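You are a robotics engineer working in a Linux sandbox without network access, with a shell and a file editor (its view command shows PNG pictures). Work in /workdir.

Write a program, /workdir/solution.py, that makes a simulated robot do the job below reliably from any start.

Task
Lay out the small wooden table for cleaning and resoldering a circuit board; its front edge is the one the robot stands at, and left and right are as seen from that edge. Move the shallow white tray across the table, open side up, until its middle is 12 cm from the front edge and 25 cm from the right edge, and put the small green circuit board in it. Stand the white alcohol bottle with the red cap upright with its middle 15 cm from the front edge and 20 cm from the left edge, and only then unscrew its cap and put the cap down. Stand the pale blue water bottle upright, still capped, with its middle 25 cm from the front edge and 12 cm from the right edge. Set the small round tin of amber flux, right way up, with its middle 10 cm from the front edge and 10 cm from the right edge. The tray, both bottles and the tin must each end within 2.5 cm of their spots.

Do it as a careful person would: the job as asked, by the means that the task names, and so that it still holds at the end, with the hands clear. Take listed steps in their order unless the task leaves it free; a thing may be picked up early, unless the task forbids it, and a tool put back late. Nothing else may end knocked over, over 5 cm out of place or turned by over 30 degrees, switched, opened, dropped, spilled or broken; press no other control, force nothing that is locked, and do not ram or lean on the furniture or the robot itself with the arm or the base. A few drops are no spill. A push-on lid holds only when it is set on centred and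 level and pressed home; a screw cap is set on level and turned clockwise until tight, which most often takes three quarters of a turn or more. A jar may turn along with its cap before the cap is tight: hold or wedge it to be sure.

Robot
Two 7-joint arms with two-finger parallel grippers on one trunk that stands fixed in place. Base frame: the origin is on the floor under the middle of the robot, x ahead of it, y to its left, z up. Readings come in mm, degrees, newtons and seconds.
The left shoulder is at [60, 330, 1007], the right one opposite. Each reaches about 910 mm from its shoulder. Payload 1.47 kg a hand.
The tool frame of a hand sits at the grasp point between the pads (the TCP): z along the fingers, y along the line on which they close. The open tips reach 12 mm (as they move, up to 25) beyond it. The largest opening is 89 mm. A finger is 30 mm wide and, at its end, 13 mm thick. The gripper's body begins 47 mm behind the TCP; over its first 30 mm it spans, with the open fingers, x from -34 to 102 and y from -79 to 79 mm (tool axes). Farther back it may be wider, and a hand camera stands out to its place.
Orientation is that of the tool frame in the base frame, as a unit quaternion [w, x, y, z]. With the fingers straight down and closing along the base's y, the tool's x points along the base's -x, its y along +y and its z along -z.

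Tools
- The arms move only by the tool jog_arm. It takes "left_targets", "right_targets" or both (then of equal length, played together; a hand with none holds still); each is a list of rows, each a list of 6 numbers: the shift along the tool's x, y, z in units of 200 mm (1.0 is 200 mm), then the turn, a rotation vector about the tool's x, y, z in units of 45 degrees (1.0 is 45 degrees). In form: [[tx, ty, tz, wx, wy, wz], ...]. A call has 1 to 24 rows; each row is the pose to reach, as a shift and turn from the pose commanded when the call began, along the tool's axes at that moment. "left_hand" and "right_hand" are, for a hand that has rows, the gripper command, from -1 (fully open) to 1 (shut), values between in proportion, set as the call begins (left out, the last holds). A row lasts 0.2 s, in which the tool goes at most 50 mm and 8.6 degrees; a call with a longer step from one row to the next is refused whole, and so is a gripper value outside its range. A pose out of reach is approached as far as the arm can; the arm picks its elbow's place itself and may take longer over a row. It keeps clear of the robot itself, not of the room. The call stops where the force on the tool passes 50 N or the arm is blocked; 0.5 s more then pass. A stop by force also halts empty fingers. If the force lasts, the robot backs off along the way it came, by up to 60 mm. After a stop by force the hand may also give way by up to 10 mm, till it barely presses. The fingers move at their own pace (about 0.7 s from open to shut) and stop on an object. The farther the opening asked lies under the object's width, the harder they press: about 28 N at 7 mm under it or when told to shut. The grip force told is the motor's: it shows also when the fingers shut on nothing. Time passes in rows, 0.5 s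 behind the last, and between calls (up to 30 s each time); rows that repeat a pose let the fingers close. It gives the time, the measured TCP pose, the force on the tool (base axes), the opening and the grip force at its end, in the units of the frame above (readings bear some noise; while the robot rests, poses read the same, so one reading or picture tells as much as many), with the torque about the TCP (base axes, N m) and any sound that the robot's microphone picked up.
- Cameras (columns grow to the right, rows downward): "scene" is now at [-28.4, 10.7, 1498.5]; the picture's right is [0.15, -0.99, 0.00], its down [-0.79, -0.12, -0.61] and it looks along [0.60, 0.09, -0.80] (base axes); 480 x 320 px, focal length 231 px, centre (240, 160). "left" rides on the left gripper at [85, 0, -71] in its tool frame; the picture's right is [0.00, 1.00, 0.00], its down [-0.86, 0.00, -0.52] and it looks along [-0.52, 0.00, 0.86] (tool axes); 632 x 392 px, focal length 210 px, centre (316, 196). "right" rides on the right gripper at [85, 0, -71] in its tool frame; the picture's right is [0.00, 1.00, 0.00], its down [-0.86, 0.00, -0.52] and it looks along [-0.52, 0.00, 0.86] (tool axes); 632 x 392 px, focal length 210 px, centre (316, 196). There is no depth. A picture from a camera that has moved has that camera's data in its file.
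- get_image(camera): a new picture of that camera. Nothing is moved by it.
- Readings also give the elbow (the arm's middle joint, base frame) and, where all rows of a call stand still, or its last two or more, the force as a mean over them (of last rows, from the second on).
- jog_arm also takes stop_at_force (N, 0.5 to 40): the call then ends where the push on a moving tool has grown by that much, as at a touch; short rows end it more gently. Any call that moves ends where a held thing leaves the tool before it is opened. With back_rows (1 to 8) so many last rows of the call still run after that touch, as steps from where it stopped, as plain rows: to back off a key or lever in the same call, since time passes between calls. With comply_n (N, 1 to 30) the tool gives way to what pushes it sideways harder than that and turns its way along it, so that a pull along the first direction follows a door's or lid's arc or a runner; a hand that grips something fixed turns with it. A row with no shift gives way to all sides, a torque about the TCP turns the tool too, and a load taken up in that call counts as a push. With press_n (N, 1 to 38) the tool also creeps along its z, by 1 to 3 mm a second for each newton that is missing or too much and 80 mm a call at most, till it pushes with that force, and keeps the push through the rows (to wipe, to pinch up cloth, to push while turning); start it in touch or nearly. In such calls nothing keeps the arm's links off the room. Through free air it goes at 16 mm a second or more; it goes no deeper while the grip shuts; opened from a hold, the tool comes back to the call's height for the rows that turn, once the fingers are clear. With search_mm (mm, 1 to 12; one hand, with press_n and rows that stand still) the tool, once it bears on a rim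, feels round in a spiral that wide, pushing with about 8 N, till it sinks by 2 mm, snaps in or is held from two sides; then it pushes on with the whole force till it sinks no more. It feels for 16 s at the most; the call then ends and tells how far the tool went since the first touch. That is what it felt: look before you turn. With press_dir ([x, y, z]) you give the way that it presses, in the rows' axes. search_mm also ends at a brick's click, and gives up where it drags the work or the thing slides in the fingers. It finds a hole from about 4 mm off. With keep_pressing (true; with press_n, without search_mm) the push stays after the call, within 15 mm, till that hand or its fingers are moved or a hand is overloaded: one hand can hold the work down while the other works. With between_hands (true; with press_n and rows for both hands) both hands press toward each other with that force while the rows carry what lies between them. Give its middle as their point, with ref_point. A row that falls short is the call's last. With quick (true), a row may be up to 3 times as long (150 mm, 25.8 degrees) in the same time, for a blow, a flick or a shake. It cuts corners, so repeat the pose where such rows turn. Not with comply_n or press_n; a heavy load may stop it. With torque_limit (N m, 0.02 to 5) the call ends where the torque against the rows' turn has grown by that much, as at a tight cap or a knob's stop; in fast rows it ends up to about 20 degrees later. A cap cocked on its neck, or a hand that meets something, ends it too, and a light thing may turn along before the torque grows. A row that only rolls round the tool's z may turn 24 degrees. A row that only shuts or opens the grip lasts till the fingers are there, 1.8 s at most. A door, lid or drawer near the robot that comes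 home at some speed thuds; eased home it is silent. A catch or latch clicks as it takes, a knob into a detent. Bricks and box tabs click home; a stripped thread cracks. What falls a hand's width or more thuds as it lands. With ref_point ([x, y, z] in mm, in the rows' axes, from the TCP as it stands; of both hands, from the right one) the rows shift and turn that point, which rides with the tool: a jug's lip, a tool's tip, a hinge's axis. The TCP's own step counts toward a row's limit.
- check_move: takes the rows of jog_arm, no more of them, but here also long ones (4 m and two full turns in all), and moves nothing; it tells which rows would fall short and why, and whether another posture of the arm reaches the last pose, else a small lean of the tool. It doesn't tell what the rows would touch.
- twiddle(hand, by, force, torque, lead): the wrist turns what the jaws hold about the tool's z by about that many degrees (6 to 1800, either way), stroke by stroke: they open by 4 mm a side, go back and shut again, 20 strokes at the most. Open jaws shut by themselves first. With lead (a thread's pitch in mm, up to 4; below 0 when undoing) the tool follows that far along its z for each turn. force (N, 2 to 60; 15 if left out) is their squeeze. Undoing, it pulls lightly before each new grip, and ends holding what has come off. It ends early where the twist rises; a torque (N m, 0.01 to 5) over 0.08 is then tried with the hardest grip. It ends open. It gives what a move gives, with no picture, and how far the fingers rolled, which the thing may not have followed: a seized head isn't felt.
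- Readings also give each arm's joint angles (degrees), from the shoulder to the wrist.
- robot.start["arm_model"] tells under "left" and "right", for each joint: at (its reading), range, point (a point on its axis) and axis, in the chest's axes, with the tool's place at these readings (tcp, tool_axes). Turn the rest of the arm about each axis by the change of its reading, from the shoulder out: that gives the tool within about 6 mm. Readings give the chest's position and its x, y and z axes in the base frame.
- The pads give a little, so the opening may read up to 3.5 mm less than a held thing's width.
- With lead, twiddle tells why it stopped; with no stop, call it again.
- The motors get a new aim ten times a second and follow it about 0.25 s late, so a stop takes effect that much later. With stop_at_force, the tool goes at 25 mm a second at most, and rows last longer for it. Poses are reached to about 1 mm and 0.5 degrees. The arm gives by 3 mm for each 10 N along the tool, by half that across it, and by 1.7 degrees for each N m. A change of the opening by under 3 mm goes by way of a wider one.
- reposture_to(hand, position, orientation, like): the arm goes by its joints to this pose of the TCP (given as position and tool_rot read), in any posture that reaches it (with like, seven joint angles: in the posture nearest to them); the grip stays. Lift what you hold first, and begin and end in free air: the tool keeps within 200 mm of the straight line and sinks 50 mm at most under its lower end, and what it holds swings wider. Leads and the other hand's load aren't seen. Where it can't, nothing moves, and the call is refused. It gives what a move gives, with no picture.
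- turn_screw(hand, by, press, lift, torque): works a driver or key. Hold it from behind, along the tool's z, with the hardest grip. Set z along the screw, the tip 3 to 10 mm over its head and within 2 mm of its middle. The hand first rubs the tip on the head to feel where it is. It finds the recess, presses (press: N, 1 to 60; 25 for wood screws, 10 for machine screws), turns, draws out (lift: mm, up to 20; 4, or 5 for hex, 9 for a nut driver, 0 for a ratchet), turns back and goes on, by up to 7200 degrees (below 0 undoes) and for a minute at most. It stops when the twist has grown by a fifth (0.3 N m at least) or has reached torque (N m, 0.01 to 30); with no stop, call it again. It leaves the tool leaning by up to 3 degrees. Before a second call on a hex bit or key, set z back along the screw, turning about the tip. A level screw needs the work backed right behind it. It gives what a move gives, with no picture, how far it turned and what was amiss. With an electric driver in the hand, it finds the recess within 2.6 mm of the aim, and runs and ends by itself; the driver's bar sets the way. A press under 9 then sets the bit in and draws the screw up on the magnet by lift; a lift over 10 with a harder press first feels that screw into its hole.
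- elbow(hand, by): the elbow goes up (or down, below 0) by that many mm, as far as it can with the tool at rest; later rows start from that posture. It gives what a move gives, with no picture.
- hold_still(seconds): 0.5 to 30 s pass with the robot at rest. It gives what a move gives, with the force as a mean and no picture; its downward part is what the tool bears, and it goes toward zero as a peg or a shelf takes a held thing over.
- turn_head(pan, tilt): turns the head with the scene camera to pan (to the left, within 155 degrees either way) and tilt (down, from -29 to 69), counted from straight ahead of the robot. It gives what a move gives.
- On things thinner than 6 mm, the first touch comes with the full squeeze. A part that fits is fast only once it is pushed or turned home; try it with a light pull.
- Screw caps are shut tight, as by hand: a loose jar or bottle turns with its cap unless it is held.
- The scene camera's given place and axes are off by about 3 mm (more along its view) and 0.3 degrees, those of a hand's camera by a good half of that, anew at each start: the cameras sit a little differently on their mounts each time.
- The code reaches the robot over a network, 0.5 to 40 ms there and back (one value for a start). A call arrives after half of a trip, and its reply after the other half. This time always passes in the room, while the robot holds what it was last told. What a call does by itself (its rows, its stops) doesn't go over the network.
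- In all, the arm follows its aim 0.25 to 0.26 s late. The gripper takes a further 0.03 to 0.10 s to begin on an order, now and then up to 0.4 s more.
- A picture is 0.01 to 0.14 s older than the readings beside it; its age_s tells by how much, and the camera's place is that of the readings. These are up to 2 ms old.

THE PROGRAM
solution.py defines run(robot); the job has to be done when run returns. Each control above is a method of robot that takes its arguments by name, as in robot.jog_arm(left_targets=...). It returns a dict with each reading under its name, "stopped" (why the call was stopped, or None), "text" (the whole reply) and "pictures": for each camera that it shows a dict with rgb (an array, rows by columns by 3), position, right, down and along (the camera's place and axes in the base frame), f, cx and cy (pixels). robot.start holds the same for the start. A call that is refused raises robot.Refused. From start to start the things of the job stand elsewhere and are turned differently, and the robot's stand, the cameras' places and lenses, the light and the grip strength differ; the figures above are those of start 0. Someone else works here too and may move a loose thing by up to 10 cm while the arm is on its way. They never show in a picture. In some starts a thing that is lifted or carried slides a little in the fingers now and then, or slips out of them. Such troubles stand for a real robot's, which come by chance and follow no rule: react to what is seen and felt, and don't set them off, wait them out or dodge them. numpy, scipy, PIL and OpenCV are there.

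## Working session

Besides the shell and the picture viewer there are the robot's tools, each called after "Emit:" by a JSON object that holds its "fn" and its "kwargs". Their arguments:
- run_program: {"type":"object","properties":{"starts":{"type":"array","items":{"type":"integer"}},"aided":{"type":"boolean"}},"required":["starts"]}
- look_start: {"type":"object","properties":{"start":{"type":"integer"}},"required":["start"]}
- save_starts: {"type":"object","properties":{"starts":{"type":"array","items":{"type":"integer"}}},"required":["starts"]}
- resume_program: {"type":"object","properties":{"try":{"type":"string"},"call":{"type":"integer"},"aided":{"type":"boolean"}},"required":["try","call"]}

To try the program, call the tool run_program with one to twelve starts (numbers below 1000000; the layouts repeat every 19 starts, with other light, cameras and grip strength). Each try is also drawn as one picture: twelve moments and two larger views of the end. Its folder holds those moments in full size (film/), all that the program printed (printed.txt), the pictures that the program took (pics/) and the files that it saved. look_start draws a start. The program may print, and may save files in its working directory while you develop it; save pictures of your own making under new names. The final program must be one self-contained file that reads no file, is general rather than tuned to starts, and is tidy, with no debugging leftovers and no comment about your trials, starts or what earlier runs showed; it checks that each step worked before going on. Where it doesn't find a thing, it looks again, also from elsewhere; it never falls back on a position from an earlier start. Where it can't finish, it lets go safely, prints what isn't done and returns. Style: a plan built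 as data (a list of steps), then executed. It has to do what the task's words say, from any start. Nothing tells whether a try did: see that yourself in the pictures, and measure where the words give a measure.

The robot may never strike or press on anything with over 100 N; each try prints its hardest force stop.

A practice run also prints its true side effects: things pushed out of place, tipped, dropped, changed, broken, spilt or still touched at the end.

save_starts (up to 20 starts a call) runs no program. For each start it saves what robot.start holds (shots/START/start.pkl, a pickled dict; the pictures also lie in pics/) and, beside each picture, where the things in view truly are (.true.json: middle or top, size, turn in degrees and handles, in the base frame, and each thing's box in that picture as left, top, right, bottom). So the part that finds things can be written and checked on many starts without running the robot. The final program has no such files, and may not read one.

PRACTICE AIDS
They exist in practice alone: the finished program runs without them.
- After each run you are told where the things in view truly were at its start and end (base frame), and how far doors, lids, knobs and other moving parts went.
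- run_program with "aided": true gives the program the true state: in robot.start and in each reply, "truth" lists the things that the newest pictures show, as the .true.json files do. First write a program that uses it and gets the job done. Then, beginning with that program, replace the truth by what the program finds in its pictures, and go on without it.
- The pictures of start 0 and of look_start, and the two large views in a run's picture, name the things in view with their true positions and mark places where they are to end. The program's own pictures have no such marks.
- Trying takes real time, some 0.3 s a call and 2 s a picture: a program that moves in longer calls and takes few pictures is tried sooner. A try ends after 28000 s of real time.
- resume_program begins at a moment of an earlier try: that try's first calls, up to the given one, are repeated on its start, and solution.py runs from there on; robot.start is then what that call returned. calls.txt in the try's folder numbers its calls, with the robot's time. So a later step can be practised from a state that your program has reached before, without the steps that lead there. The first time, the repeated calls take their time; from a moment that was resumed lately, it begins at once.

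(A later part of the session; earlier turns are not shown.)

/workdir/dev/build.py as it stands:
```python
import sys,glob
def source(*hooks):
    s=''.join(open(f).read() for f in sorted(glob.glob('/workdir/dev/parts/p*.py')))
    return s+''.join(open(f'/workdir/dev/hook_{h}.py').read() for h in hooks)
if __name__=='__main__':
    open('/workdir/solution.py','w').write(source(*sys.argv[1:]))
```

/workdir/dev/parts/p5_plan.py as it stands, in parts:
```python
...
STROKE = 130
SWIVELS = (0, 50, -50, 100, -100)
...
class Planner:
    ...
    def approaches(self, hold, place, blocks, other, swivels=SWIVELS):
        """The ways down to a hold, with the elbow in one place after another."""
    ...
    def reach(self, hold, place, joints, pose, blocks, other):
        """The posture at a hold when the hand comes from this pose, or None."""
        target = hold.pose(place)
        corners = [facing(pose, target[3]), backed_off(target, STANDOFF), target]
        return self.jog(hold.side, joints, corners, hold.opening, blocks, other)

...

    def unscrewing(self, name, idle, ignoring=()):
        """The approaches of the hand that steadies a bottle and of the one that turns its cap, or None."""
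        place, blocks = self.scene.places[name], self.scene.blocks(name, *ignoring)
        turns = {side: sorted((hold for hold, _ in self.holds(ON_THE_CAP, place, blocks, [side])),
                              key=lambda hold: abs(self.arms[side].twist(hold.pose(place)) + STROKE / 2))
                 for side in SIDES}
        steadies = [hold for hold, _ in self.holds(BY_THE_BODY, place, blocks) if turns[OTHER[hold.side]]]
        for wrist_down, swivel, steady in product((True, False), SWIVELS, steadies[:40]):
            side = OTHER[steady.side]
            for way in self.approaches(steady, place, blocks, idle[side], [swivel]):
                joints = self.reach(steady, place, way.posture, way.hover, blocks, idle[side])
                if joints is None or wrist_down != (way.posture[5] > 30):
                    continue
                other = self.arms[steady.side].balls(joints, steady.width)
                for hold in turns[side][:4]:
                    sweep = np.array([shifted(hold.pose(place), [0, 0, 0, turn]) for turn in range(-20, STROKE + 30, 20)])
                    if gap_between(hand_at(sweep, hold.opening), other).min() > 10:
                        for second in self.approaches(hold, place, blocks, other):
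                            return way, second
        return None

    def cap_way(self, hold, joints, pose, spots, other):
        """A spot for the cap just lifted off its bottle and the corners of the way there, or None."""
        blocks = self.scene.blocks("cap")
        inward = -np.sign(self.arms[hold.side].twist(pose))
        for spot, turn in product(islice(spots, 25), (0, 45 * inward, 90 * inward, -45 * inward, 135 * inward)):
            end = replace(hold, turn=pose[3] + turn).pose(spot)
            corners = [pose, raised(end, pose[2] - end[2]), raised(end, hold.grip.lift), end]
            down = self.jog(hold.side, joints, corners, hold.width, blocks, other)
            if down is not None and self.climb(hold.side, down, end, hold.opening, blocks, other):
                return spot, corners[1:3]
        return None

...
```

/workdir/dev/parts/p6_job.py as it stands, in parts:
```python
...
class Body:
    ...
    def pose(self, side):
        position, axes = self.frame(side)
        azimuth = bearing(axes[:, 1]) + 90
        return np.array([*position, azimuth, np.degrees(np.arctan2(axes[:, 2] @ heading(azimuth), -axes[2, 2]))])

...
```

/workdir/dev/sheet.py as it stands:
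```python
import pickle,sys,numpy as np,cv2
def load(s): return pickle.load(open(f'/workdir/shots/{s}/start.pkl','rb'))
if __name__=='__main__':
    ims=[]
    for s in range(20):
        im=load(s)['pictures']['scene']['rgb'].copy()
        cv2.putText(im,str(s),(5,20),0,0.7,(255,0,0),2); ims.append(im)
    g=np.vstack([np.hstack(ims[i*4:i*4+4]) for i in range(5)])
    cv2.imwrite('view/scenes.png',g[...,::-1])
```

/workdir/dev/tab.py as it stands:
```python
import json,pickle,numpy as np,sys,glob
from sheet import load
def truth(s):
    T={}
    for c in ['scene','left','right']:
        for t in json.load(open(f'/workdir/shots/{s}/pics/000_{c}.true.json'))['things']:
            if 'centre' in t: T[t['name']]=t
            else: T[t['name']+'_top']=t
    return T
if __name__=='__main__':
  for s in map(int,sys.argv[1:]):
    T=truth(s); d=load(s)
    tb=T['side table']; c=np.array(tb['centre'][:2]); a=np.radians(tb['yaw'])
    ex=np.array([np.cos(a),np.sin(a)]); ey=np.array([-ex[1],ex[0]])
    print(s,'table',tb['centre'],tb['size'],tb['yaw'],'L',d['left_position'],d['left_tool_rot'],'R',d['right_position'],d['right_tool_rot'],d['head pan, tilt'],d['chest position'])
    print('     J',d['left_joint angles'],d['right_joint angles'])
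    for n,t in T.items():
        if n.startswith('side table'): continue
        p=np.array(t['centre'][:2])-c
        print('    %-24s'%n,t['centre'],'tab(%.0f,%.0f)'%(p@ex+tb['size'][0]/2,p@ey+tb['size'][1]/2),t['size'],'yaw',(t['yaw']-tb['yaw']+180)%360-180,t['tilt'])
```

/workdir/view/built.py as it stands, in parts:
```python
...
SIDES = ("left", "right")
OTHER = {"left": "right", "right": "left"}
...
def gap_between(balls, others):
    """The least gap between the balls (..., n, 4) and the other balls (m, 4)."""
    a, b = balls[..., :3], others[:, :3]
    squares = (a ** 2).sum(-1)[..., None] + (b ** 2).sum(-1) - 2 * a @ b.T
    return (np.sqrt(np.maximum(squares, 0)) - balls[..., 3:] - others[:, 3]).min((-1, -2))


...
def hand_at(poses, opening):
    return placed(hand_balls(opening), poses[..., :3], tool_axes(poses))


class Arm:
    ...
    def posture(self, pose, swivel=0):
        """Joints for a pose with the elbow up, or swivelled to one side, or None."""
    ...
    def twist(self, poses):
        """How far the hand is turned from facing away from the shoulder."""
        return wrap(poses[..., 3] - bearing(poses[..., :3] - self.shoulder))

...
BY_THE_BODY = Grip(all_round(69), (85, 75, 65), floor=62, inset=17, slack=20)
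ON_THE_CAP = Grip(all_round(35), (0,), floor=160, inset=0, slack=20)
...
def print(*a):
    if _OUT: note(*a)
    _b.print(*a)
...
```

```bash
cd /workdir; python3 - <<'E'
p='dev/parts/p5_plan.py'; s=open(p).read()
old=s[s.index("    def unscrewing("):s.index("    def cap_way(")]
new='''    def steadyings(self, place, blocks, idle, sides):
        """Approaches to a bottle's body with the balls of the arm there, those with the wrist well bent first."""
        holds, others = [hold for hold, _ in self.holds(BY_THE_BODY, place, blocks, sides)[:40]], []
        for swivel, hold in product(SWIVELS, holds):
            other = idle[OTHER[hold.side]]
            for way in self.approaches(hold, place, blocks, other, [swivel]):
                joints = self.reach(hold, place, way.posture, way.hover, blocks, other)
                if joints is not None and way.posture[5] > 30:
                    yield way, self.arms[hold.side].balls(joints, hold.width)
                elif joints is not None:
                    others.append((way, self.arms[hold.side].balls(joints, hold.width)))
        yield from others

    def unscrewing(self, name, idle, ignoring=()):
        """The approaches of the hand that steadies a bottle and of the one that turns its cap, or None."""
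        place, blocks = self.scene.places[name], self.scene.blocks(name, *ignoring)
        turns = {side: sorted((hold for hold, _ in self.holds(ON_THE_CAP, place, blocks, [side])),
                              key=lambda hold: abs(self.arms[side].twist(hold.pose(place)) + STROKE / 2))
                 for side in SIDES}
        stroke = np.outer(np.arange(-20, STROKE + 30, 20), (0, 0, 0, 1, 0))
        for way, balls in self.steadyings(place, blocks, idle, [side for side in SIDES if turns[OTHER[side]]]):
            for hold in turns[OTHER[way.hold.side]][:4]:
                if gap_between(hand_at(hold.pose(place) + stroke, hold.opening), balls).min() > 10:
                    for second in self.approaches(hold, place, blocks, balls):
                        return way, second
        return None

'''
s=s.replace(old,new)
open(p,'w').write(s)
E
export OMP_NUM_THREADS=1 OPENBLAS_NUM_THREADS=1; python3 dev/tab.py $(seq 0 18) | python3 -c "
import sys,re,collections,numpy as np
D=collections.defaultdict(list)
for l in sys.stdin:
    m=re.match(r'    (.{24}).*tab\((-?\d+),(-?\d+)\).*yaw (\S+)',l)
    if m: D[m[1].strip()].append((int(m[2]),int(m[3]),float(m[4])))
for k,v in D.items(): v=np.array(v); print(k,len(v),v.min(0),v.max(0))
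"; timeout 500 python3 dev/mock.py | grep -E "==|UNSCREW|not|:"
```

```text
parts tray 19 [183. 108.   0.] [319. 409.   0.]
bare logic board 19 [ 167.   18. -178.] [294. 234. 128.]
alcohol bottle 19 [  39.  122. -167.] [220. 339. 158.]
distilled water bottle 19 [ 210.  248. -164.] [598. 390. 173.]
flux tin 19 [  35.   25. -139.] [180. 297. 173.]
lid 19 [ 40. 122. -91.] [598. 373. 158.]
== start 0 sim 156 s, cpu 16 s, repostures 15
    UNSCREW alcohol bottle right turn90 w69 lean85 shift0 left turn255 w35 lean0 shift0 cpu 9.5
== start 1 sim 166 s, cpu 15 s, repostures 18
    UNSCREW alcohol bottle left turn15 w69 lean85 shift0 right turn330 w35 lean0 shift0 cpu 25.0
== start 2 sim 164 s, cpu 16 s, repostures 17
    UNSCREW alcohol bottle right turn90 w69 lean85 shift0 left turn255 w35 lean0 shift0 cpu 37.7
== start 3 sim 156 s, cpu 13 s, repostures 15
    UNSCREW alcohol bottle right turn90 w69 lean85 shift0 left turn270 w35 lean0 shift0 cpu 50.9
== start 4 sim 166 s, cpu 16 s, repostures 18
    UNSCREW alcohol bottle left turn15 w69 lean85 shift0 right turn330 w35 lean0 shift0 cpu 65.8
== start 5 sim 161 s, cpu 13 s, repostures 15
    UNSCREW alcohol bottle right turn90 w69 lean85 shift0 left turn255 w35 lean0 shift0 cpu 77.8
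== start 6 sim 157 s, cpu 11 s, repostures 17
    UNSCREW alcohol bottle right turn90 w69 lean85 shift0 left turn255 w35 lean0 shift0 cpu 90.6
== start 7 sim 168 s, cpu 13 s, repostures 17
    UNSCREW alcohol bottle left turn15 w69 lean85 shift0 right turn330 w35 lean0 shift0 cpu 102.1
== start 8 sim 155 s, cpu 10 s, repostures 16
    UNSCREW alcohol bottle right turn90 w69 lean85 shift0 left turn255 w35 lean0 shift0 cpu 112.8
== start 9 sim 167 s, cpu 13 s, repostures 18
    UNSCREW alcohol bottle right turn90 w69 lean85 shift0 left turn270 w35 lean0 shift0 cpu 122.9
== start 10 sim 163 s, cpu 16 s, repostures 17
    UNSCREW alcohol bottle right turn90 w69 lean85 shift0 left turn255 w35 lean0 shift0 cpu 139.6
== start 11 sim 156 s, cpu 14 s, repostures 16
    UNSCREW alcohol bottle right turn90 w69 lean85 shift0 left turn255 w35 lean0 shift0 cpu 152.7
== start 12 sim 163 s, cpu 18 s, repostures 15
    UNSCREW alcohol bottle right turn90 w69 lean85 shift0 left turn255 w35 lean0 shift0 cpu 169.2
== start 13 sim 163 s, cpu 20 s, repostures 17
    UNSCREW alcohol bottle right turn90 w69 lean85 shift0 left turn255 w35 lean0 shift0 cpu 191.4
== start 14 sim 156 s, cpu 12 s, repostures 15
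    UNSCREW alcohol bottle right turn90 w69 lean85 shift0 left turn255 w35 lean0 shift0 cpu 203.5
== start 15 sim 159 s, cpu 35 s, repostures 15
    UNSCREW alcohol bottle left turn240 w69 lean85 shift0 right turn300 w35 lean0 shift0 cpu 232.3
== start 16 sim 156 s, cpu 17 s, repostures 15
    UNSCREW alcohol bottle right turn90 w69 lean85 shift0 left turn255 w35 lean0 shift0 cpu 252.2
== start 17 sim 158 s, cpu 13 s, repostures 16
    UNSCREW alcohol bottle left turn15 w69 lean85 shift0 right turn330 w35 lean0 shift0 cpu 265.4
== start 18 sim 163 s, cpu 12 s, repostures 17
    UNSCREW alcohol bottle right turn90 w69 lean85 shift0 left turn270 w35 lean0 shift0 cpu 277.2
```

```bash
cd /workdir; ls; ls dev dev/parts; wc -l dev/parts/*; cat dev/build.py
```

```text
dev
pics
runs
shots
solution.py
start0
view
dev:
build.py
data.py
ends.py
ev_first.py
ev_loc.py
ev_table.py
explore_hold.py
geo1.py
head.py
hook_oracle.py
hook_trace.py
kin0.py
last_full_solution.py
logs.py
mini.py
mock.py
mont.py
parts
rect.py
rel.py
rel2.py
rel3.py
rep_loc.py
sheet.py
show.py
stats.py
t1.py
t2.py
t3.py
t4.py
t5.py
t_kin.py
tab.py
zoom.py

dev/parts:
p1_geometry.py
p2_arm.py
p3_things.py
p4_vision.py
p5_plan.py
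p6_job.py
  160 dev/parts/p1_geometry.py
  129 dev/parts/p2_arm.py
  172 dev/parts/p3_things.py
  230 dev/parts/p4_vision.py
  307 dev/parts/p5_plan.py
  582 dev/parts/p6_job.py
 1580 total
import sys,glob
def source(*hooks):
    s=''.join(open(f).read() for f in sorted(glob.glob('/workdir/dev/parts/p*.py')))
    return s+''.join(open(f'/workdir/dev/hook_{h}.py').read() for h in hooks)
if __name__=='__main__':
    open('/workdir/solution.py','w').write(source(*sys.argv[1:]))
```

```bash
cd /workdir; cat dev/parts/p1_geometry* dev/parts/p2_arm*
```

```text
"""Lay out a small table for cleaning and resoldering a circuit board.

All places are in the robot's base frame, in mm and degrees. A hand's pose is the array
(x, y, z, azimuth, lean): the camera side of the hand faces the azimuth, the fingers lean
that way from straight down, and they close along a level line.
"""
from collections import Counter
from dataclasses import dataclass, replace
from itertools import islice, product

import cv2
import numpy as np
from scipy.ndimage import gaussian_filter1d, map_coordinates
from scipy.sparse import csr_matrix
from scipy.sparse.csgraph import dijkstra
from scipy.spatial.transform import Rotation

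SIDES = ("left", "right")
OTHER = {"left": "right", "right": "left"}
UP = np.array([0.0, 0.0, 1.0])
TABLE_SIZE = np.array([640.0, 560.0])
TOP = 760.0
FULL_OPENING = 88.9


# ---------------------------------------------------------------- geometry

def wrap(angle, period=360):
    return (angle + period / 2) % period - period / 2


def heading(angle):
    """The level unit vector, or vectors, at this azimuth."""
    a = np.radians(angle)
    return np.stack([np.cos(a), np.sin(a), np.zeros_like(a)], -1)


def bearing(vector):
    return np.degrees(np.arctan2(vector[..., 1], vector[..., 0]))


def turned(xy, angle):
    c, s = np.cos(np.radians(angle)), np.sin(np.radians(angle))
    return np.stack([c * xy[..., 0] - s * xy[..., 1], s * xy[..., 0] + c * xy[..., 1]], -1)


def unit(vectors):
    return vectors / (np.linalg.norm(vectors, axis=-1, keepdims=True) + 1e-9)


def distance(a, b):
    return float(np.hypot(a[0] - b[0], a[1] - b[1]))


def tool_axes(pose):
    """The tool's x, y and z axes as columns, for one pose or many."""
    out, lean = heading(pose[..., 3]), np.radians(pose[..., 4])[..., None]
    x = out * np.cos(lean) + UP * np.sin(lean)
    z = out * np.sin(lean) - UP * np.cos(lean)
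    return np.stack([x, heading(pose[..., 3] - 90), z], -1)


def shifted(pose, by):
    return pose + np.array([*by, 0, 0, 0][:5])


def raised(pose, by):
    return shifted(pose, by * UP)


def backed_off(pose, by):
    return shifted(pose, -by * tool_axes(pose)[:, 2])


def facing(pose, azimuth):
    """The same pose, its azimuth counted within half a turn of the one given."""
    return np.array([*pose[:3], azimuth + wrap(pose[3] - azimuth), pose[4]])


def subdivide(corners, step=20.0, turn=6.0):
    """Poses in small steps along the line through the corners, without the first one."""
    poses = []
    for a, b in zip(corners, corners[1:]):
        count = max(np.linalg.norm((b - a)[:3]) / step, np.linalg.norm((b - a)[3:]) / turn, 1)
        poses.extend(np.linspace(a, b, int(np.ceil(count)) + 1)[1:])
    return np.array(poses)


def resample(corners, step, turn):
    """Poses evenly spaced along a line of many corners, without the first one."""
    gaps = np.diff(corners, axis=0)
    lengths = np.maximum(np.linalg.norm(gaps[:, :3], axis=1) / step, np.linalg.norm(gaps[:, 3:], axis=1) / turn)
    marks = np.cumsum([0, *lengths])
    even = np.linspace(0, marks[-1], int(marks[-1]) + 2)[1:]
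    return np.stack([np.interp(even, marks, column) for column in np.transpose(corners)], -1)


def prism(xy, top, half=(0, 0), radius=0, yaw=0):
    """An upright block with rounded corners that reaches down to the floor."""
    return (xy[0], xy[1], yaw, half[0], half[1], radius, top)


def clearance(balls, prisms):
    """The least gap between the balls (..., n, 4) and the prisms."""
    x, y, z, size = np.ascontiguousarray(np.moveaxis(balls, -1, 0), np.float32)
    least = np.full_like(x, 999)
    for at_x, at_y, yaw, half_x, half_y, radius, top in np.array(prisms, np.float32):
        a, b, over = x - at_x, y - at_y, z - top
        if half_x or half_y:
            c, s = np.cos(np.radians(yaw)), np.sin(np.radians(yaw))
            side = corner_gap(np.abs(c * a + s * b) - half_x, np.abs(c * b - s * a) - half_y)
        else:
            side = np.sqrt(a * a + b * b)
        np.minimum(least, corner_gap(side - radius, over), out=least)
    return (least - size).min(-1)


def corner_gap(a, b):
    """The signed distance from a right-angled corner, given those from its two faces."""
    return np.sqrt(np.maximum(a, 0) ** 2 + np.maximum(b, 0) ** 2) + np.minimum(np.maximum(a, b), 0)


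def gap_between(balls, others):
    """The least gap between the balls (..., n, 4) and the other balls (m, 4)."""
    a, b = balls[..., :3], others[:, :3]
    squares = (a ** 2).sum(-1)[..., None] + (b ** 2).sum(-1) - 2 * a @ b.T
    return (np.sqrt(np.maximum(squares, 0)) - balls[..., 3:] - others[:, 3]).min((-1, -2))


@dataclass(frozen=True)
class Table:
    """The table top. Its own axes run from the front left corner to the right and to the back."""
    middle: np.ndarray
    yaw: float

    def to_base(self, uv):
        return self.middle + turned(np.asarray(uv, float) - TABLE_SIZE / 2, self.yaw)

    def to_own(self, xy):
        return turned(xy - self.middle, -self.yaw) + TABLE_SIZE / 2

    def inset(self, xy):
        """How far inside the nearest edge a place lies."""
        uv = self.to_own(xy)
        return np.minimum(uv, TABLE_SIZE - uv).min(-1)

    def grid(self, step, inset=0):
        u, v = (np.arange(inset, size - inset + 1, step) for size in TABLE_SIZE)
        return self.to_base(np.stack(np.meshgrid(u, v), -1))

    def block(self, top):
        return prism(self.middle, top, TABLE_SIZE / 2, yaw=self.yaw)

    def walls(self):
        """The walls that stand just behind the table and to its right."""
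        width, depth = TABLE_SIZE
        return [prism(self.to_base(uv), 3000, half, yaw=self.yaw)
                for uv, half in (((0, depth + 105), (2000, 100)), ((width + 115, 0), (100, 2000)))]


# ---------------------------------------------------------------- the robot's body

FINGER_BALLS = 18
ROBOT_TRUNK = [prism((12, 0), 750, (150, 462)), prism((-105, 0), 1600, radius=50),
               prism((60, 330), 1075, radius=90), prism((60, -330), 1075, radius=90)]


def tip_reach(opening):
    """How far the fingertips reach beyond the TCP."""
    return np.sqrt(55 ** 2 - (opening / 2 - 9) ** 2) - 29.7


def hand_balls(opening):
    """Balls (x, y, z, radius) that fill the hand, in its own frame, the fingers first."""
    tip, half = tip_reach(opening), opening / 2
    balls = [(x, s * (half + 6.5), tip - back, 6.5) for s in (-1, 1) for x in (-9, 0, 9) for back in (6.5, 19, 31)]
    for s in (-1, 1):
        balls += [(0, s * (half + 11), tip - 44, 14), (0, s * (half + 24), tip - 58, 12), (0, s * 72, -62, 17),
                  (3, s * 22, -95, 36), (0, s * 14, -135, 41)]
        balls += [(x, s * y, -62, 16) for x in (-6, 18) for y in (13, 38)]
    balls += [(-44, 0, -105, 25), (91, 0, -84, 23), (62, 0, -104, 12), (0, 0, -175, 46), (0, 0, -220, 42),
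              (0, 0, -265, 42)]
    return np.array(balls, float)


def placed(balls, position, axes):
    """Balls of the tool frame in the base frame, for one pose of the tool or many."""
    middles = position[..., None, :] + balls[:, :3] @ np.swapaxes(axes, -1, -2)
    return np.concatenate([middles, np.broadcast_to(balls[:, 3:], middles.shape[:-1] + (1,))], -1)


def hand_at(poses, opening):
    return placed(hand_balls(opening), poses[..., :3], tool_axes(poses))


class Arm:
    """The kinematics of one arm, to foresee where its links go."""

    def __init__(self, start, side):
        model = start["arm_model"][side]
        chest, chest_axes = np.array(start["chest position"]), np.array(start["chest axes"])
        self.zero, self.range = np.array(model["at"]), np.array(model["range"])
        self.points = chest + np.array(model["point"]) @ chest_axes
        self.axes = np.array(model["axis"]) @ chest_axes
        self.axes /= np.linalg.norm(self.axes, axis=1, keepdims=True)
        self.tcp = chest + np.array(model["tcp"]) @ chest_axes
        self.tool = Rotation.from_matrix((np.array(model["tool_axes"]) @ chest_axes).T).as_matrix()
        self.crosses = np.cross(np.eye(3), self.axes[:, None, :])
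        self.shoulder = self.points[1]

    def forward(self, joints):
        """The TCP, the tool's axes, and a point and the axis of each joint."""
        angles = np.radians(joints - self.zero)[:, None, None]
        spins = np.eye(3) + np.sin(angles) * self.crosses + (1 - np.cos(angles)) * (self.crosses @ self.crosses)
        turn, shift, points, axes = np.eye(3), np.zeros(3), np.empty((7, 3)), np.empty((7, 3))
        for i in range(7):
            points[i], axes[i] = turn @ self.points[i] + shift, turn @ self.axes[i]
            turn = turn @ spins[i]
            shift = points[i] - turn @ self.points[i]
        return turn @ self.tcp + shift, turn @ self.tool, points, axes

    def is_easy(self, joints):
        """No joint is near its end, the elbow is bent, and the hand's camera is well off the forearm."""
        free = np.minimum(joints - self.range[:, 0], self.range[:, 1] - joints).min()
        return free > 12 and joints[3] > 34 and min(joints[5], 0) * np.cos(np.radians(joints[6])) > -47

    def solve(self, joints, position, axes, rounds):
        """The joints that reach a pose by the least motion, as in the robot's jog, or None."""
        for _ in range(rounds):
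            tcp, tool, points, hinges = self.forward(joints)
            error = np.concatenate([(position - tcp) / 1000, cv2.Rodrigues(axes @ tool.T)[0].ravel()])
            if np.abs(error).max() < 5e-4:
                return joints if self.is_easy(joints) else None
            jacobian = np.hstack([np.cross(hinges, tcp - points) / 1000, hinges])
            step = np.degrees(jacobian @ np.linalg.solve(jacobian.T @ jacobian + 1e-5 * np.eye(6), error))
            joints = joints + step * min(1, 15 / np.abs(step).max())
        return None

    def posture(self, pose, swivel=0):
        """Joints for a pose with the elbow up, or swivelled to one side, or None."""
        axes = tool_axes(pose)
        joints = np.array([0, 10, swivel, 100, 0, 90 - pose[4], 0], float)
        tcp, tool = self.forward(joints)[:2]
        wrist = pose[:3] - 247 * axes[:, 2]
        swing = bearing(wrist - self.shoulder) - bearing(tcp - 247 * tool[:, 2] - self.shoulder)
        joints[0] = wrap(swing) * np.sign(self.axes[0, 2])
        _, tool, _, hinges = self.forward(joints)
        joints[6] = wrap(bearing(tool[:, 1]) - bearing(axes[:, 1])) * np.sign(hinges[6] @ tool[:, 2])
        return self.solve(joints, pose[:3], axes, 40)

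    def follow(self, joints, poses):
        """The joints along a jog through the poses, or None if the arm can't go smoothly."""
        path = [joints]
        for position, axes in zip(poses[:, :3], tool_axes(poses)):
            joints = self.solve(path[-1], position, axes, 6)
            if joints is None or np.abs(joints - path[-1]).max() > 14:
                return None
            path.append(joints)
        return np.array(path[1:])

    def stretch(self, poses):
        """How far the wrist joint is from the shoulder, at the least."""
        along = tool_axes(poses)[..., 2]
        wrist = poses[..., :3] - 247 * along - self.shoulder
        ahead = (wrist * along).sum(-1)
        return np.hypot(ahead, np.linalg.norm(wrist - ahead[..., None] * along, axis=-1) - 76)

    def twist(self, poses):
        """How far the hand is turned from facing away from the shoulder."""
        return wrap(poses[..., 3] - bearing(poses[..., :3] - self.shoulder))

    def strain(self, poses):
        """A cost for poses that are awkward for the arm, infinite for those out of its reach."""
        stretch, twist = self.stretch(poses), np.abs(self.twist(poses))
        cost = 0.1 * twist + 0.4 * np.clip(stretch - 570, 0, None) + 0.3 * np.clip(340 - stretch, 0, None)
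        return np.where((twist < 158) & (stretch > 200) & (stretch < 636), cost, np.inf)

    def balls(self, joints, opening):
        """Balls that fill the hand and the arm, those of the upper arm last."""
        tcp, tool, points, hinges = self.forward(joints)
        wrist, elbow = points[5], points[3]
        fore = hinges[4] * np.sign(hinges[4] @ (elbow - wrist))
        links = [(*(wrist + back * fore + s * hinges[5]), r) for back, r in ((0, 56), (70, 48)) for s in (-25, 25)]
        links += [(*(wrist + back * fore), 56) for back in (130, 190, 250, 310)]
        links += [(*(elbow + s * hinges[3]), 66) for s in (-50, 50)]
        links += [(*(self.shoulder + share * (points[2] - self.shoulder)), 62) for share in (0.8, 0.55)]
        return np.vstack([placed(hand_balls(opening), tcp, tool), links])
```

```bash
cd /workdir; cat dev/parts/p3_things.py dev/parts/p4_vision.py
```

```text
# ---------------------------------------------------------------- the things

@dataclass(frozen=True)
class Place:
    """Where a thing is: its middle, its turn and how high its underside is over the table."""
    xy: np.ndarray
    yaw: float = 0.0
    lift: float = 0.0
    inside: tuple = ()      # the thing that it lies in, if any
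    doubt: float = np.inf   # how far off it may be


@dataclass(frozen=True)
class Grip:
    """The ways in which a thing may be taken."""
    spans: tuple            # (the hand's azimuth against the thing's, the width it closes on, its cost)
    leans: tuple            # the best first
    floor: float            # the fingertips' height over the thing's underside; at 0 they slide on the table
    inset: float            # how far inside the pads' lowest corner the thing's middle line lies
    slack: float            # how much wider than the thing the fingers open
    squeeze: float = 12     # how much narrower than the thing they are told to close
    lift: float = 24        # how high it is carried
    shifts: tuple = (0,)    # how far off its middle it may be taken


@dataclass(frozen=True)
class Mark:
    """The coloured part by which a thing is found: a rounded block between two heights."""
    colours: tuple          # its own, then what it may look like under glare
    half: tuple
    radius: float
    low: float
    high: float
    vagueness: float = 1


@dataclass(frozen=True)
class Kind:
    half: tuple             # half length and width of the core of its outline
    tiers: tuple            # (radius round that core, top), from the bottom up
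    mark: Mark
    grip: Grip

    @property
    def is_round(self):
        return not any(self.half)

    @property
    def is_tall(self):
        return self.tiers[-1][1] > 50

    @property
    def reach(self):
        return np.hypot(*self.half) + self.tiers[0][0]

    def blocks(self, place):
        """Prisms that cover the thing with a safety margin."""
        side, over = (12, 12) if self.is_tall else (4, 1.5)
        return [prism(place.xy, TOP + place.lift + top + over, self.half, radius + side, place.yaw)
                for radius, top in self.tiers]

    def balls(self, place):
        """Balls that fill a bottle, to tell what it hides."""
        return np.array([(*place.xy, TOP + place.lift + z, radius)
                         for z, radius in ((25, 34), (55, 34), (85, 34), (115, 34), (145, 20), (166, 18))])

    def underside(self, place):
        """Balls of no size that cover the thing's underside."""
        rim = outline(self.half, self.tiers[0][0])[0]
        points = np.vstack([rim[::2], rim[::6] / 2] if self.is_round else [rim * 1.03, rim[::4] / 2])
        return np.array([(*xy, TOP + place.lift, 0) for xy in place.xy + turned(points, place.yaw)])


def outline(half, radius):
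    """Points round a circle or a rounded rectangle, and the outward direction at each."""
    if not any(half):
        normals = heading(np.arange(0, 360, 15.0))[:, :2]
        return radius * normals, normals
    count = 7 if max(half) < 100 else 20
    normals = np.repeat([[1.0, 0], [0, 1], [-1, 0], [0, -1]], count, axis=0)
    along = np.tile(np.linspace(-0.85, 0.85, count), 4)[:, None] * normals[:, ::-1]
    return (normals + along) * half + radius * normals, normals


def all_round(width):
    return tuple((turn, width, 0) for turn in range(0, 360, 15))


BOTTLE_TIERS = ((35, 130), (30, 145), (18, 175))
# The fingertips stay above a cap's lower rim, which could otherwise catch on a pad as they open.
BY_THE_CAP = Grip(all_round(35), (0, 15, 30, 45, 60), floor=161, inset=10, slack=32, lift=20)
BY_THE_NECK = replace(BY_THE_CAP, spans=all_round(26), floor=158)
BY_THE_BODY = Grip(all_round(69), (85, 75, 65), floor=62, inset=17, slack=20)
ON_THE_CAP = Grip(all_round(35), (0,), floor=160, inset=0, slack=20)
CAP_IN_HAND = replace(ON_THE_CAP, floor=1)

KINDS = {
    "tray": Kind((52, 34.5), ((3, 16),), Mark(("pale",), (52, 34.5), 3, 0, 16),
                 Grip(((0, 75, 0), (180, 75, 0)), (0, 15, 30, 45, -15, -30), floor=5.5, inset=12, slack=14,
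                      shifts=(0, -15, 15, -30, 30))),
    "board": Kind((30, 21), ((0, 3),), Mark(("green", "not wood"), (30, 21), 0, 0, 1),
                  Grip(((90, 60, 0), (270, 60, 0), (0, 42, 20), (180, 42, 20)), (15, 25, -15), floor=0, inset=2,
                       slack=11, squeeze=3, lift=30)),
    "tin": Kind((0, 0), ((25, 14),), Mark(("amber", "not wood"), (0, 0), 24, 12, 14),
                Grip(all_round(50), (0, 15, 30, 45, -15, -30), floor=2.5, inset=8, slack=22, lift=26)),
    "alcohol bottle": Kind((0, 0), BOTTLE_TIERS, Mark(("red",), (0, 0), 17.5, 159, 175), BY_THE_CAP),
    "water bottle": Kind((0, 0), BOTTLE_TIERS, Mark(("blue",), (0, 0), 17.5, 159, 175), BY_THE_CAP),
    "cap": Kind((0, 0), ((17.5, 16),), Mark(("red",), (0, 0), 17.5, 0, 16),
                Grip(all_round(35), (0, 15, 30, 45), floor=2.5, inset=8, slack=22)),
}
OPEN_BOTTLE = Kind((0, 0), BOTTLE_TIERS, Mark(("white",), (0, 0), 33, 22, 138, vagueness=2), BY_THE_NECK)
TABLE_MARK = Mark(("wood",), tuple(TABLE_SIZE / 2), 0, 0, 0)
TRAY_FLOOR = 3.0
CEILING = TOP + 187


@dataclass(frozen=True)
class Hold:
    """One way of holding a thing."""
    side: str
    grip: Grip
    turn: float
    width: float
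    lean: float
    shift: float

    @property
    def opening(self):
        return min(self.width + self.grip.slack, FULL_OPENING)

    def pose(self, place):
        """The hand's pose when it holds the thing at this place."""
        pose = np.array([*place.xy, TOP + place.lift + self.grip.floor, place.yaw + self.turn, self.lean])
        axes, sign = tool_axes(pose), np.sign(self.lean)
        corner = np.array([-14 * sign, 0, tip_reach(self.width)])
        offset = self.shift * heading(pose[3]) - axes @ (corner + self.grip.inset * np.array([sign, 0, -1]))
        return shifted(pose, [offset[0], offset[1], -axes[2] @ corner])


class Scene:
    """What is known of the table and the things on it."""

    def __init__(self, table):
        self.table = table
        self.kinds = dict(KINDS)
        self.places = {}
        self.cells = table.grid(5, inset=15)
        self.is_cluttered = np.zeros(self.cells.shape[:2], bool)
        self.clutter = []

    def blocks(self, *without):
        """Prisms over everything on the table but the things named."""
        return self.clutter + [block for name, place in self.places.items() if name not in without
                               for block in self.kinds[name].blocks(place)]

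    def board_in_tray(self):
        if not {"board", "tray"} <= self.places.keys():
            return False
        board, tray = self.places["board"], self.places["tray"]
        corners = board.xy + turned(np.array(list(product((-30, 30), (-21, 21)))), board.yaw)
        room = np.add((55, 37.5), min(np.hypot(board.doubt, tray.doubt), 8))
        return bool((np.abs(turned(corners - tray.xy, -tray.yaw)) < room).all())

    def note_cap(self, bottle, is_on):
        self.kinds[bottle] = KINDS[bottle] if is_on else OPEN_BOTTLE
        self.places.pop("cap", None)

    def riders(self, name):
        """The thing and what goes along with it."""
        return (name, "board") if name == "tray" and self.board_in_tray() else (name,)


# ---------------------------------------------------------------- seeing

def ramp(values, start, end):
    return np.clip((values - start) / (end - start), 0, 1).astype(np.float32)


def wood_tones(tones):
    """Of these pixels' tones, those of the wood: the most orange colour that many of them have."""
    tones = tones[:, (tones[2] > 3.7) & (np.abs(tones[0] - tones[1]) < 0.33)]
    if tones.shape[1] < 300:
        return np.float32([0.3, 0.39, 4.8])
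    orange = tones[0] + tones[1]
    level = np.percentile(orange, 96)
    for _ in range(5):
        level = np.median(orange[np.abs(orange - level) < 0.22])
    return np.median(tones[:, np.abs(orange - level) < 0.22], axis=1)


def colour_maps(rgb, where):
    """How much each pixel looks like each colour. The wood among the pixels marked sets the white balance."""
    red, green, blue = cv2.split(np.log(cv2.GaussianBlur(rgb.astype(np.float32), (0, 0), 0.7) + 4))
    tones = np.stack([red - green, green - blue, green])
    warm, yellow, light = tones + (np.float32([0.28, 0.32, 0]) - wood_tones(tones[:, where]))[:, None, None]
    off_wood = ramp(np.hypot(warm - 0.29, (yellow - 0.34) / 1.5), 0.09, 0.23)
    return {"wood": (1 - off_wood) * ramp(light, -0.9, -0.5),
            "not wood": np.maximum(off_wood, ramp(light, 0.25, 0.45)),
            "pale": ramp(warm, 0.22, 0.08) * ramp(yellow, -0.2, -0.1) * ramp(light, -1.5, -1.1),
            "white": ramp(warm + yellow, 0.48, 0.3) * ramp(warm + yellow, -0.22, -0.1) * ramp(light, -0.5, -0.1),
            "green": ramp(yellow - warm, 0.07, 0.2) * ramp(warm, 0.2, 0.08),
            "amber": ramp(yellow, 0.42, 0.75) * ramp(warm, 0.12, 0.24),
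            "red": ramp(warm - yellow, 0.2, 0.55),
            "blue": ramp(yellow, -0.24, -0.52)}


class View:
    """A picture, and how far each of its pixels is known to see."""

    def __init__(self, picture, balls, table=None):
        self.position = np.array(picture["position"], float)
        self.axes = np.array([picture["right"], picture["down"], picture["along"]], float)
        self.focal, self.centre = picture["f"], np.array([picture["cx"], picture["cy"]]) - 0.5
        rows, columns = np.indices(picture["rgb"].shape[:2])
        rays = np.stack([columns - self.centre[0], rows - self.centre[1], np.full(rows.shape, self.focal)], -1)
        self.rays = unit(rays @ self.axes).astype(np.float32)
        self.reach = np.full(rows.shape, 5000, np.float32)
        self.hide(balls)
        where = self.reach == 5000
        if table:
            ranges = (self.position[2] - TOP) / np.maximum(-self.rays[..., 2:], 0.01)
            where &= table.inset(self.position[:2] + ranges * self.rays[..., :2]) > 0
        self.maps = colour_maps(picture["rgb"], where)

    def hide(self, balls):
        """Takes note that nothing behind these balls shows."""
        for middle, radius in zip(balls[:, :3] - self.position, balls[:, 3]):
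            far = np.linalg.norm(middle)
            radius = 1.1 * radius + 0.012 * far
            if far > radius + 15:
                covered = self.rays @ np.float32(middle) > np.sqrt(far ** 2 - radius ** 2)
                self.reach[covered] = np.minimum(self.reach[covered], far - radius)

    def sample(self, colours, points):
        """How much the points look like each colour, and whether they show at all."""
        own = (points - self.position) @ self.axes.T
        pixels = np.where(own[..., 2:] > 20, own[..., :2] / np.maximum(own[..., 2:], 1) * self.focal + self.centre, -9)
        where = pixels.reshape(-1, 2).T[::-1]
        shows = map_coordinates(self.reach, where, order=0).reshape(own.shape[:-1]) > np.linalg.norm(own, axis=-1)
        return np.array([map_coordinates(self.maps[colour], where, order=1).reshape(shows.shape)
                         for colour in colours]), shows

    def doubt(self, points):
        """How far off a place may be that is judged from this picture and its known height."""
        offsets = points - self.position
        return 1 + 0.005 * (offsets ** 2).sum(-1) / np.maximum(-offsets[..., 2], 6)

    def contrast(self, mark, lift, guesses, depths):
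        """For each colour and each guess of (x, y, yaw): the step in colour along the mark's outline, and how
        much of the outline shows."""
        rim, normals = (turned(part, guesses[:, 2:]) for part in outline(mark.half, mark.radius))
        rim = rim + guesses[:, None, :2]
        away = np.clip(2.5 * (unit(rim - self.position[:2]) * normals).sum(-1), -1, 1)
        points = np.dstack([rim, TOP + lift + (mark.high + mark.low + away * (mark.high - mark.low)) / 2])
        rays, normals = points - self.position, np.dstack([normals, away / 2])
        pixel = np.linalg.norm(rays, axis=-1) / self.focal
        outward = unit(normals - unit(rays) * (unit(rays) * normals).sum(-1, keepdims=True))
        steps = np.hypot(np.reshape(depths, (-1, 1, 1)), pixel)[..., None] * outward
        inner, inner_shows = self.sample(mark.colours, points - steps)
        outer, outer_shows = self.sample(mark.colours, points + steps)
        shows = inner_shows & outer_shows
        return ((inner - outer) * shows).mean((1, 3)), shows.mean((0, 2))


def scores(views, mark, lift, guesses, depths):
    """How well each guess fits the pictures together, the nearer and steeper ones counting for more."""
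    total = weight = 0
    for view in views:
        steps, shows = view.contrast(mark, lift, guesses, depths)
        trust = 1 / view.doubt(np.c_[guesses[:, :2], np.full(len(guesses), TOP + lift + mark.high)])
        total, weight = total + trust * steps.max(0), weight + trust * (shows + 0.05)
    return total / weight


def refine(views, mark, lift, guess, sizes):
    """The best fit near a guess, in ever finer steps."""
    spin = np.degrees(1 / max(mark.half)) if any(mark.half) else 0
    moves = np.array(list(product(range(-2, 3), range(-2, 3), range(-2, 3) if spin else [0])))
    for size in sizes:
        guesses = guess + size * moves * (1, 1, spin)
        fits = scores(views, mark, lift, guesses, (size, 2.2 * size))
        guess = guesses[np.argmax(fits - 0.002 * np.linalg.norm(moves, axis=1))]
    return guess


def search(views, mark, lift, spots, yaws, depth):
    """The guess among the spots and turns that fits the mark's own colour best."""
    guesses = np.array([(*xy, yaw) for xy in spots for yaw in yaws])
    return guesses[np.argmax(scores(views, replace(mark, colours=mark.colours[:1]), lift, guesses, (depth,)))]


def shown_in(views, colour, xy, height):
    """For each picture and point: whether it shows there in this colour, and whether it shows at all."""
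    points = np.concatenate([xy, np.broadcast_to(TOP + height, xy.shape[:-1])[..., None]], -1)
    likeness, shows = map(np.array, zip(*(view.sample([colour], points) for view in views)))
    return (likeness[:, 0] > 0.5) & shows, shows


def find_table(views):
    """The table, or None. Its front edge is the long one that is nearer to the robot."""
    spots = np.mgrid[-300:1400:20, -1200:1200:20].reshape(2, -1).T
    wooden, shows = shown_in(views, "wood", spots, 0)
    spots = spots[shows.any(0) & (wooden == shows).all(0)]
    if len(spots) < 100:
        return None
    middles = np.median(spots, axis=0) + np.mgrid[-210:211:30, -210:211:30].reshape(2, -1).T
    guess = refine(views, TABLE_MARK, 0, search(views, TABLE_MARK, 0, middles, range(0, 180, 6), 32), (16, 8, 4, 2, 1))
    if scores(views, TABLE_MARK, 0, guess[None], (8, 16))[0] < 0.5:
        return None
    table = Table(guess[:2], guess[2])
    return table if table.to_own(np.zeros(2))[1] < TABLE_SIZE[1] / 2 else replace(table, yaw=table.yaw - 180)


@dataclass(frozen=True)
class Sighting:
    """A mark as one picture shows it."""
    guess: np.ndarray
    score: float        # in the colour that fits best
    proof: float        # in the mark's own colour
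    doubt: float


def sightings(views, mark, lift, guess):
    """The mark near a guess, from each picture that shows it."""
    found = []
    for view in views:
        if view.contrast(mark, lift, guess[None], (4,))[1][0] > 0.3:
            fit = refine([view], mark, lift, guess, (4, 2, 1, 0.5))
            steps, shows = (part[..., 0] for part in view.contrast(mark, lift, fit[None], (4, 8)))
            steps = steps / max(shows, 0.75)
            if steps.max() > 0.5:
                doubt = view.doubt(np.array([*fit[:2], TOP + lift + mark.high])) / (shows * steps.max() ** 2)
                found.append(Sighting(fit, steps.max(), steps[0], doubt))
    return found


def sightings_among(views, kind, lift, spots):
    """The mark of a thing at whichever of the spots it shows best in its own colour."""
    mark = kind.mark
    spots = spots[shown_in(views, mark.colours[0], spots, lift + mark.high - 10 * kind.is_tall)[0].any(0)]
    for height in (35, 70, 105) if kind.is_tall else ():
        spots = spots[~shown_in(views, "wood", spots, height)[0].any(0)]
    if not len(spots):
        return []
    guess = search(views, mark, lift, spots, [0] if kind.is_round else range(0, 180, 15), 8)
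    found = sightings(views, mark, lift, guess)
    return found if any(sighting.proof > 0.6 and sighting.doubt < 25 for sighting in found) else []


def locate(views, kind, known, spots, least=0.5):
    """Where a thing is, at its known place or else at one of the spots, or None if the pictures don't show."""
    lift = known.lift if known else 0.0
    found = sightings(views, kind.mark, lift, np.array([*known.xy, known.yaw])) if known else []
    best = max((sighting.score for sighting in found), default=0)
    if best < 0.8:
        others = sightings_among(views, kind, lift, spots)
        found = others if any(sighting.score > best + 0.1 for sighting in others) else found
    if not any(sighting.score > least for sighting in found):
        return None
    weights = np.array([sighting.doubt for sighting in found]) ** -2.0
    x, y, yaw = np.average([sighting.guess for sighting in found], axis=0, weights=weights)
    place = Place(np.array([x, y]), yaw, lift, doubt=kind.mark.vagueness / np.sqrt(weights.sum()))
    if known is None:
        return place
    if known.doubt < place.doubt / 1.5 and distance(known.xy, place.xy) < np.clip(2 * place.doubt, 12, 25):
        return known
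    return replace(place, yaw=known.yaw + wrap(yaw - known.yaw, 180))


def observe(views, scene, overview):
    """Brings the scene up to date with the pictures, and tells which things they show."""
    seen, everywhere = set(), scene.table.grid(7).reshape(-1, 2)
    for name in ("water bottle", "alcohol bottle", "tray", "board", "tin", "cap"):
        known = scene.places.get(name)
        spots = everywhere[np.linalg.norm(everywhere - known.xy, axis=1) < 160] if known and not overview else everywhere
        if scene.kinds[name] is OPEN_BOTTLE and locate(views, KINDS[name], known, spots, least=0.8):
            scene.note_cap(name, is_on=True)
        if name == "cap" and scene.kinds["alcohol bottle"] is not OPEN_BOTTLE:
            seen |= {"cap"} if "alcohol bottle" in seen else set()
        elif place := locate(views, scene.kinds[name], known, spots):
            scene.places[name] = place
            seen.add(name)
            for view in views if scene.kinds[name].is_tall else ():
                view.hide(scene.kinds[name].balls(place))
    note_clutter(views if overview else [], scene)
    return seen


def note_clutter(views, scene):
    """Puts prisms over whatever else lies on the table."""
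    if views:
        wooden, shows = shown_in(views, "wood", scene.cells, 8)
        scene.is_cluttered = np.where(shows.any(0), ~wooden.any(0), scene.is_cluttered)
    points = np.pad(scene.cells, ((0, 0), (0, 0), (0, 2)))[:, :, None] + (0, 0, TOP, 0)
    known = [block for name, place in scene.places.items() for block in scene.kinds[name].blocks(place)]
    scene.is_cluttered &= clearance(points, known) > 12
    mask = cv2.morphologyEx(scene.is_cluttered.astype(np.uint8), cv2.MORPH_OPEN, np.ones((3, 3), np.uint8))
    count, labels = cv2.connectedComponents(cv2.dilate(mask, np.ones((3, 3), np.uint8)))
    boxes = [cv2.minAreaRect(np.float32(scene.cells[labels == label])) for label in range(1, count)]
    scene.clutter = [prism(middle, TOP + 40, np.divide(size, 2), 8, yaw) for middle, size, yaw in boxes]
```

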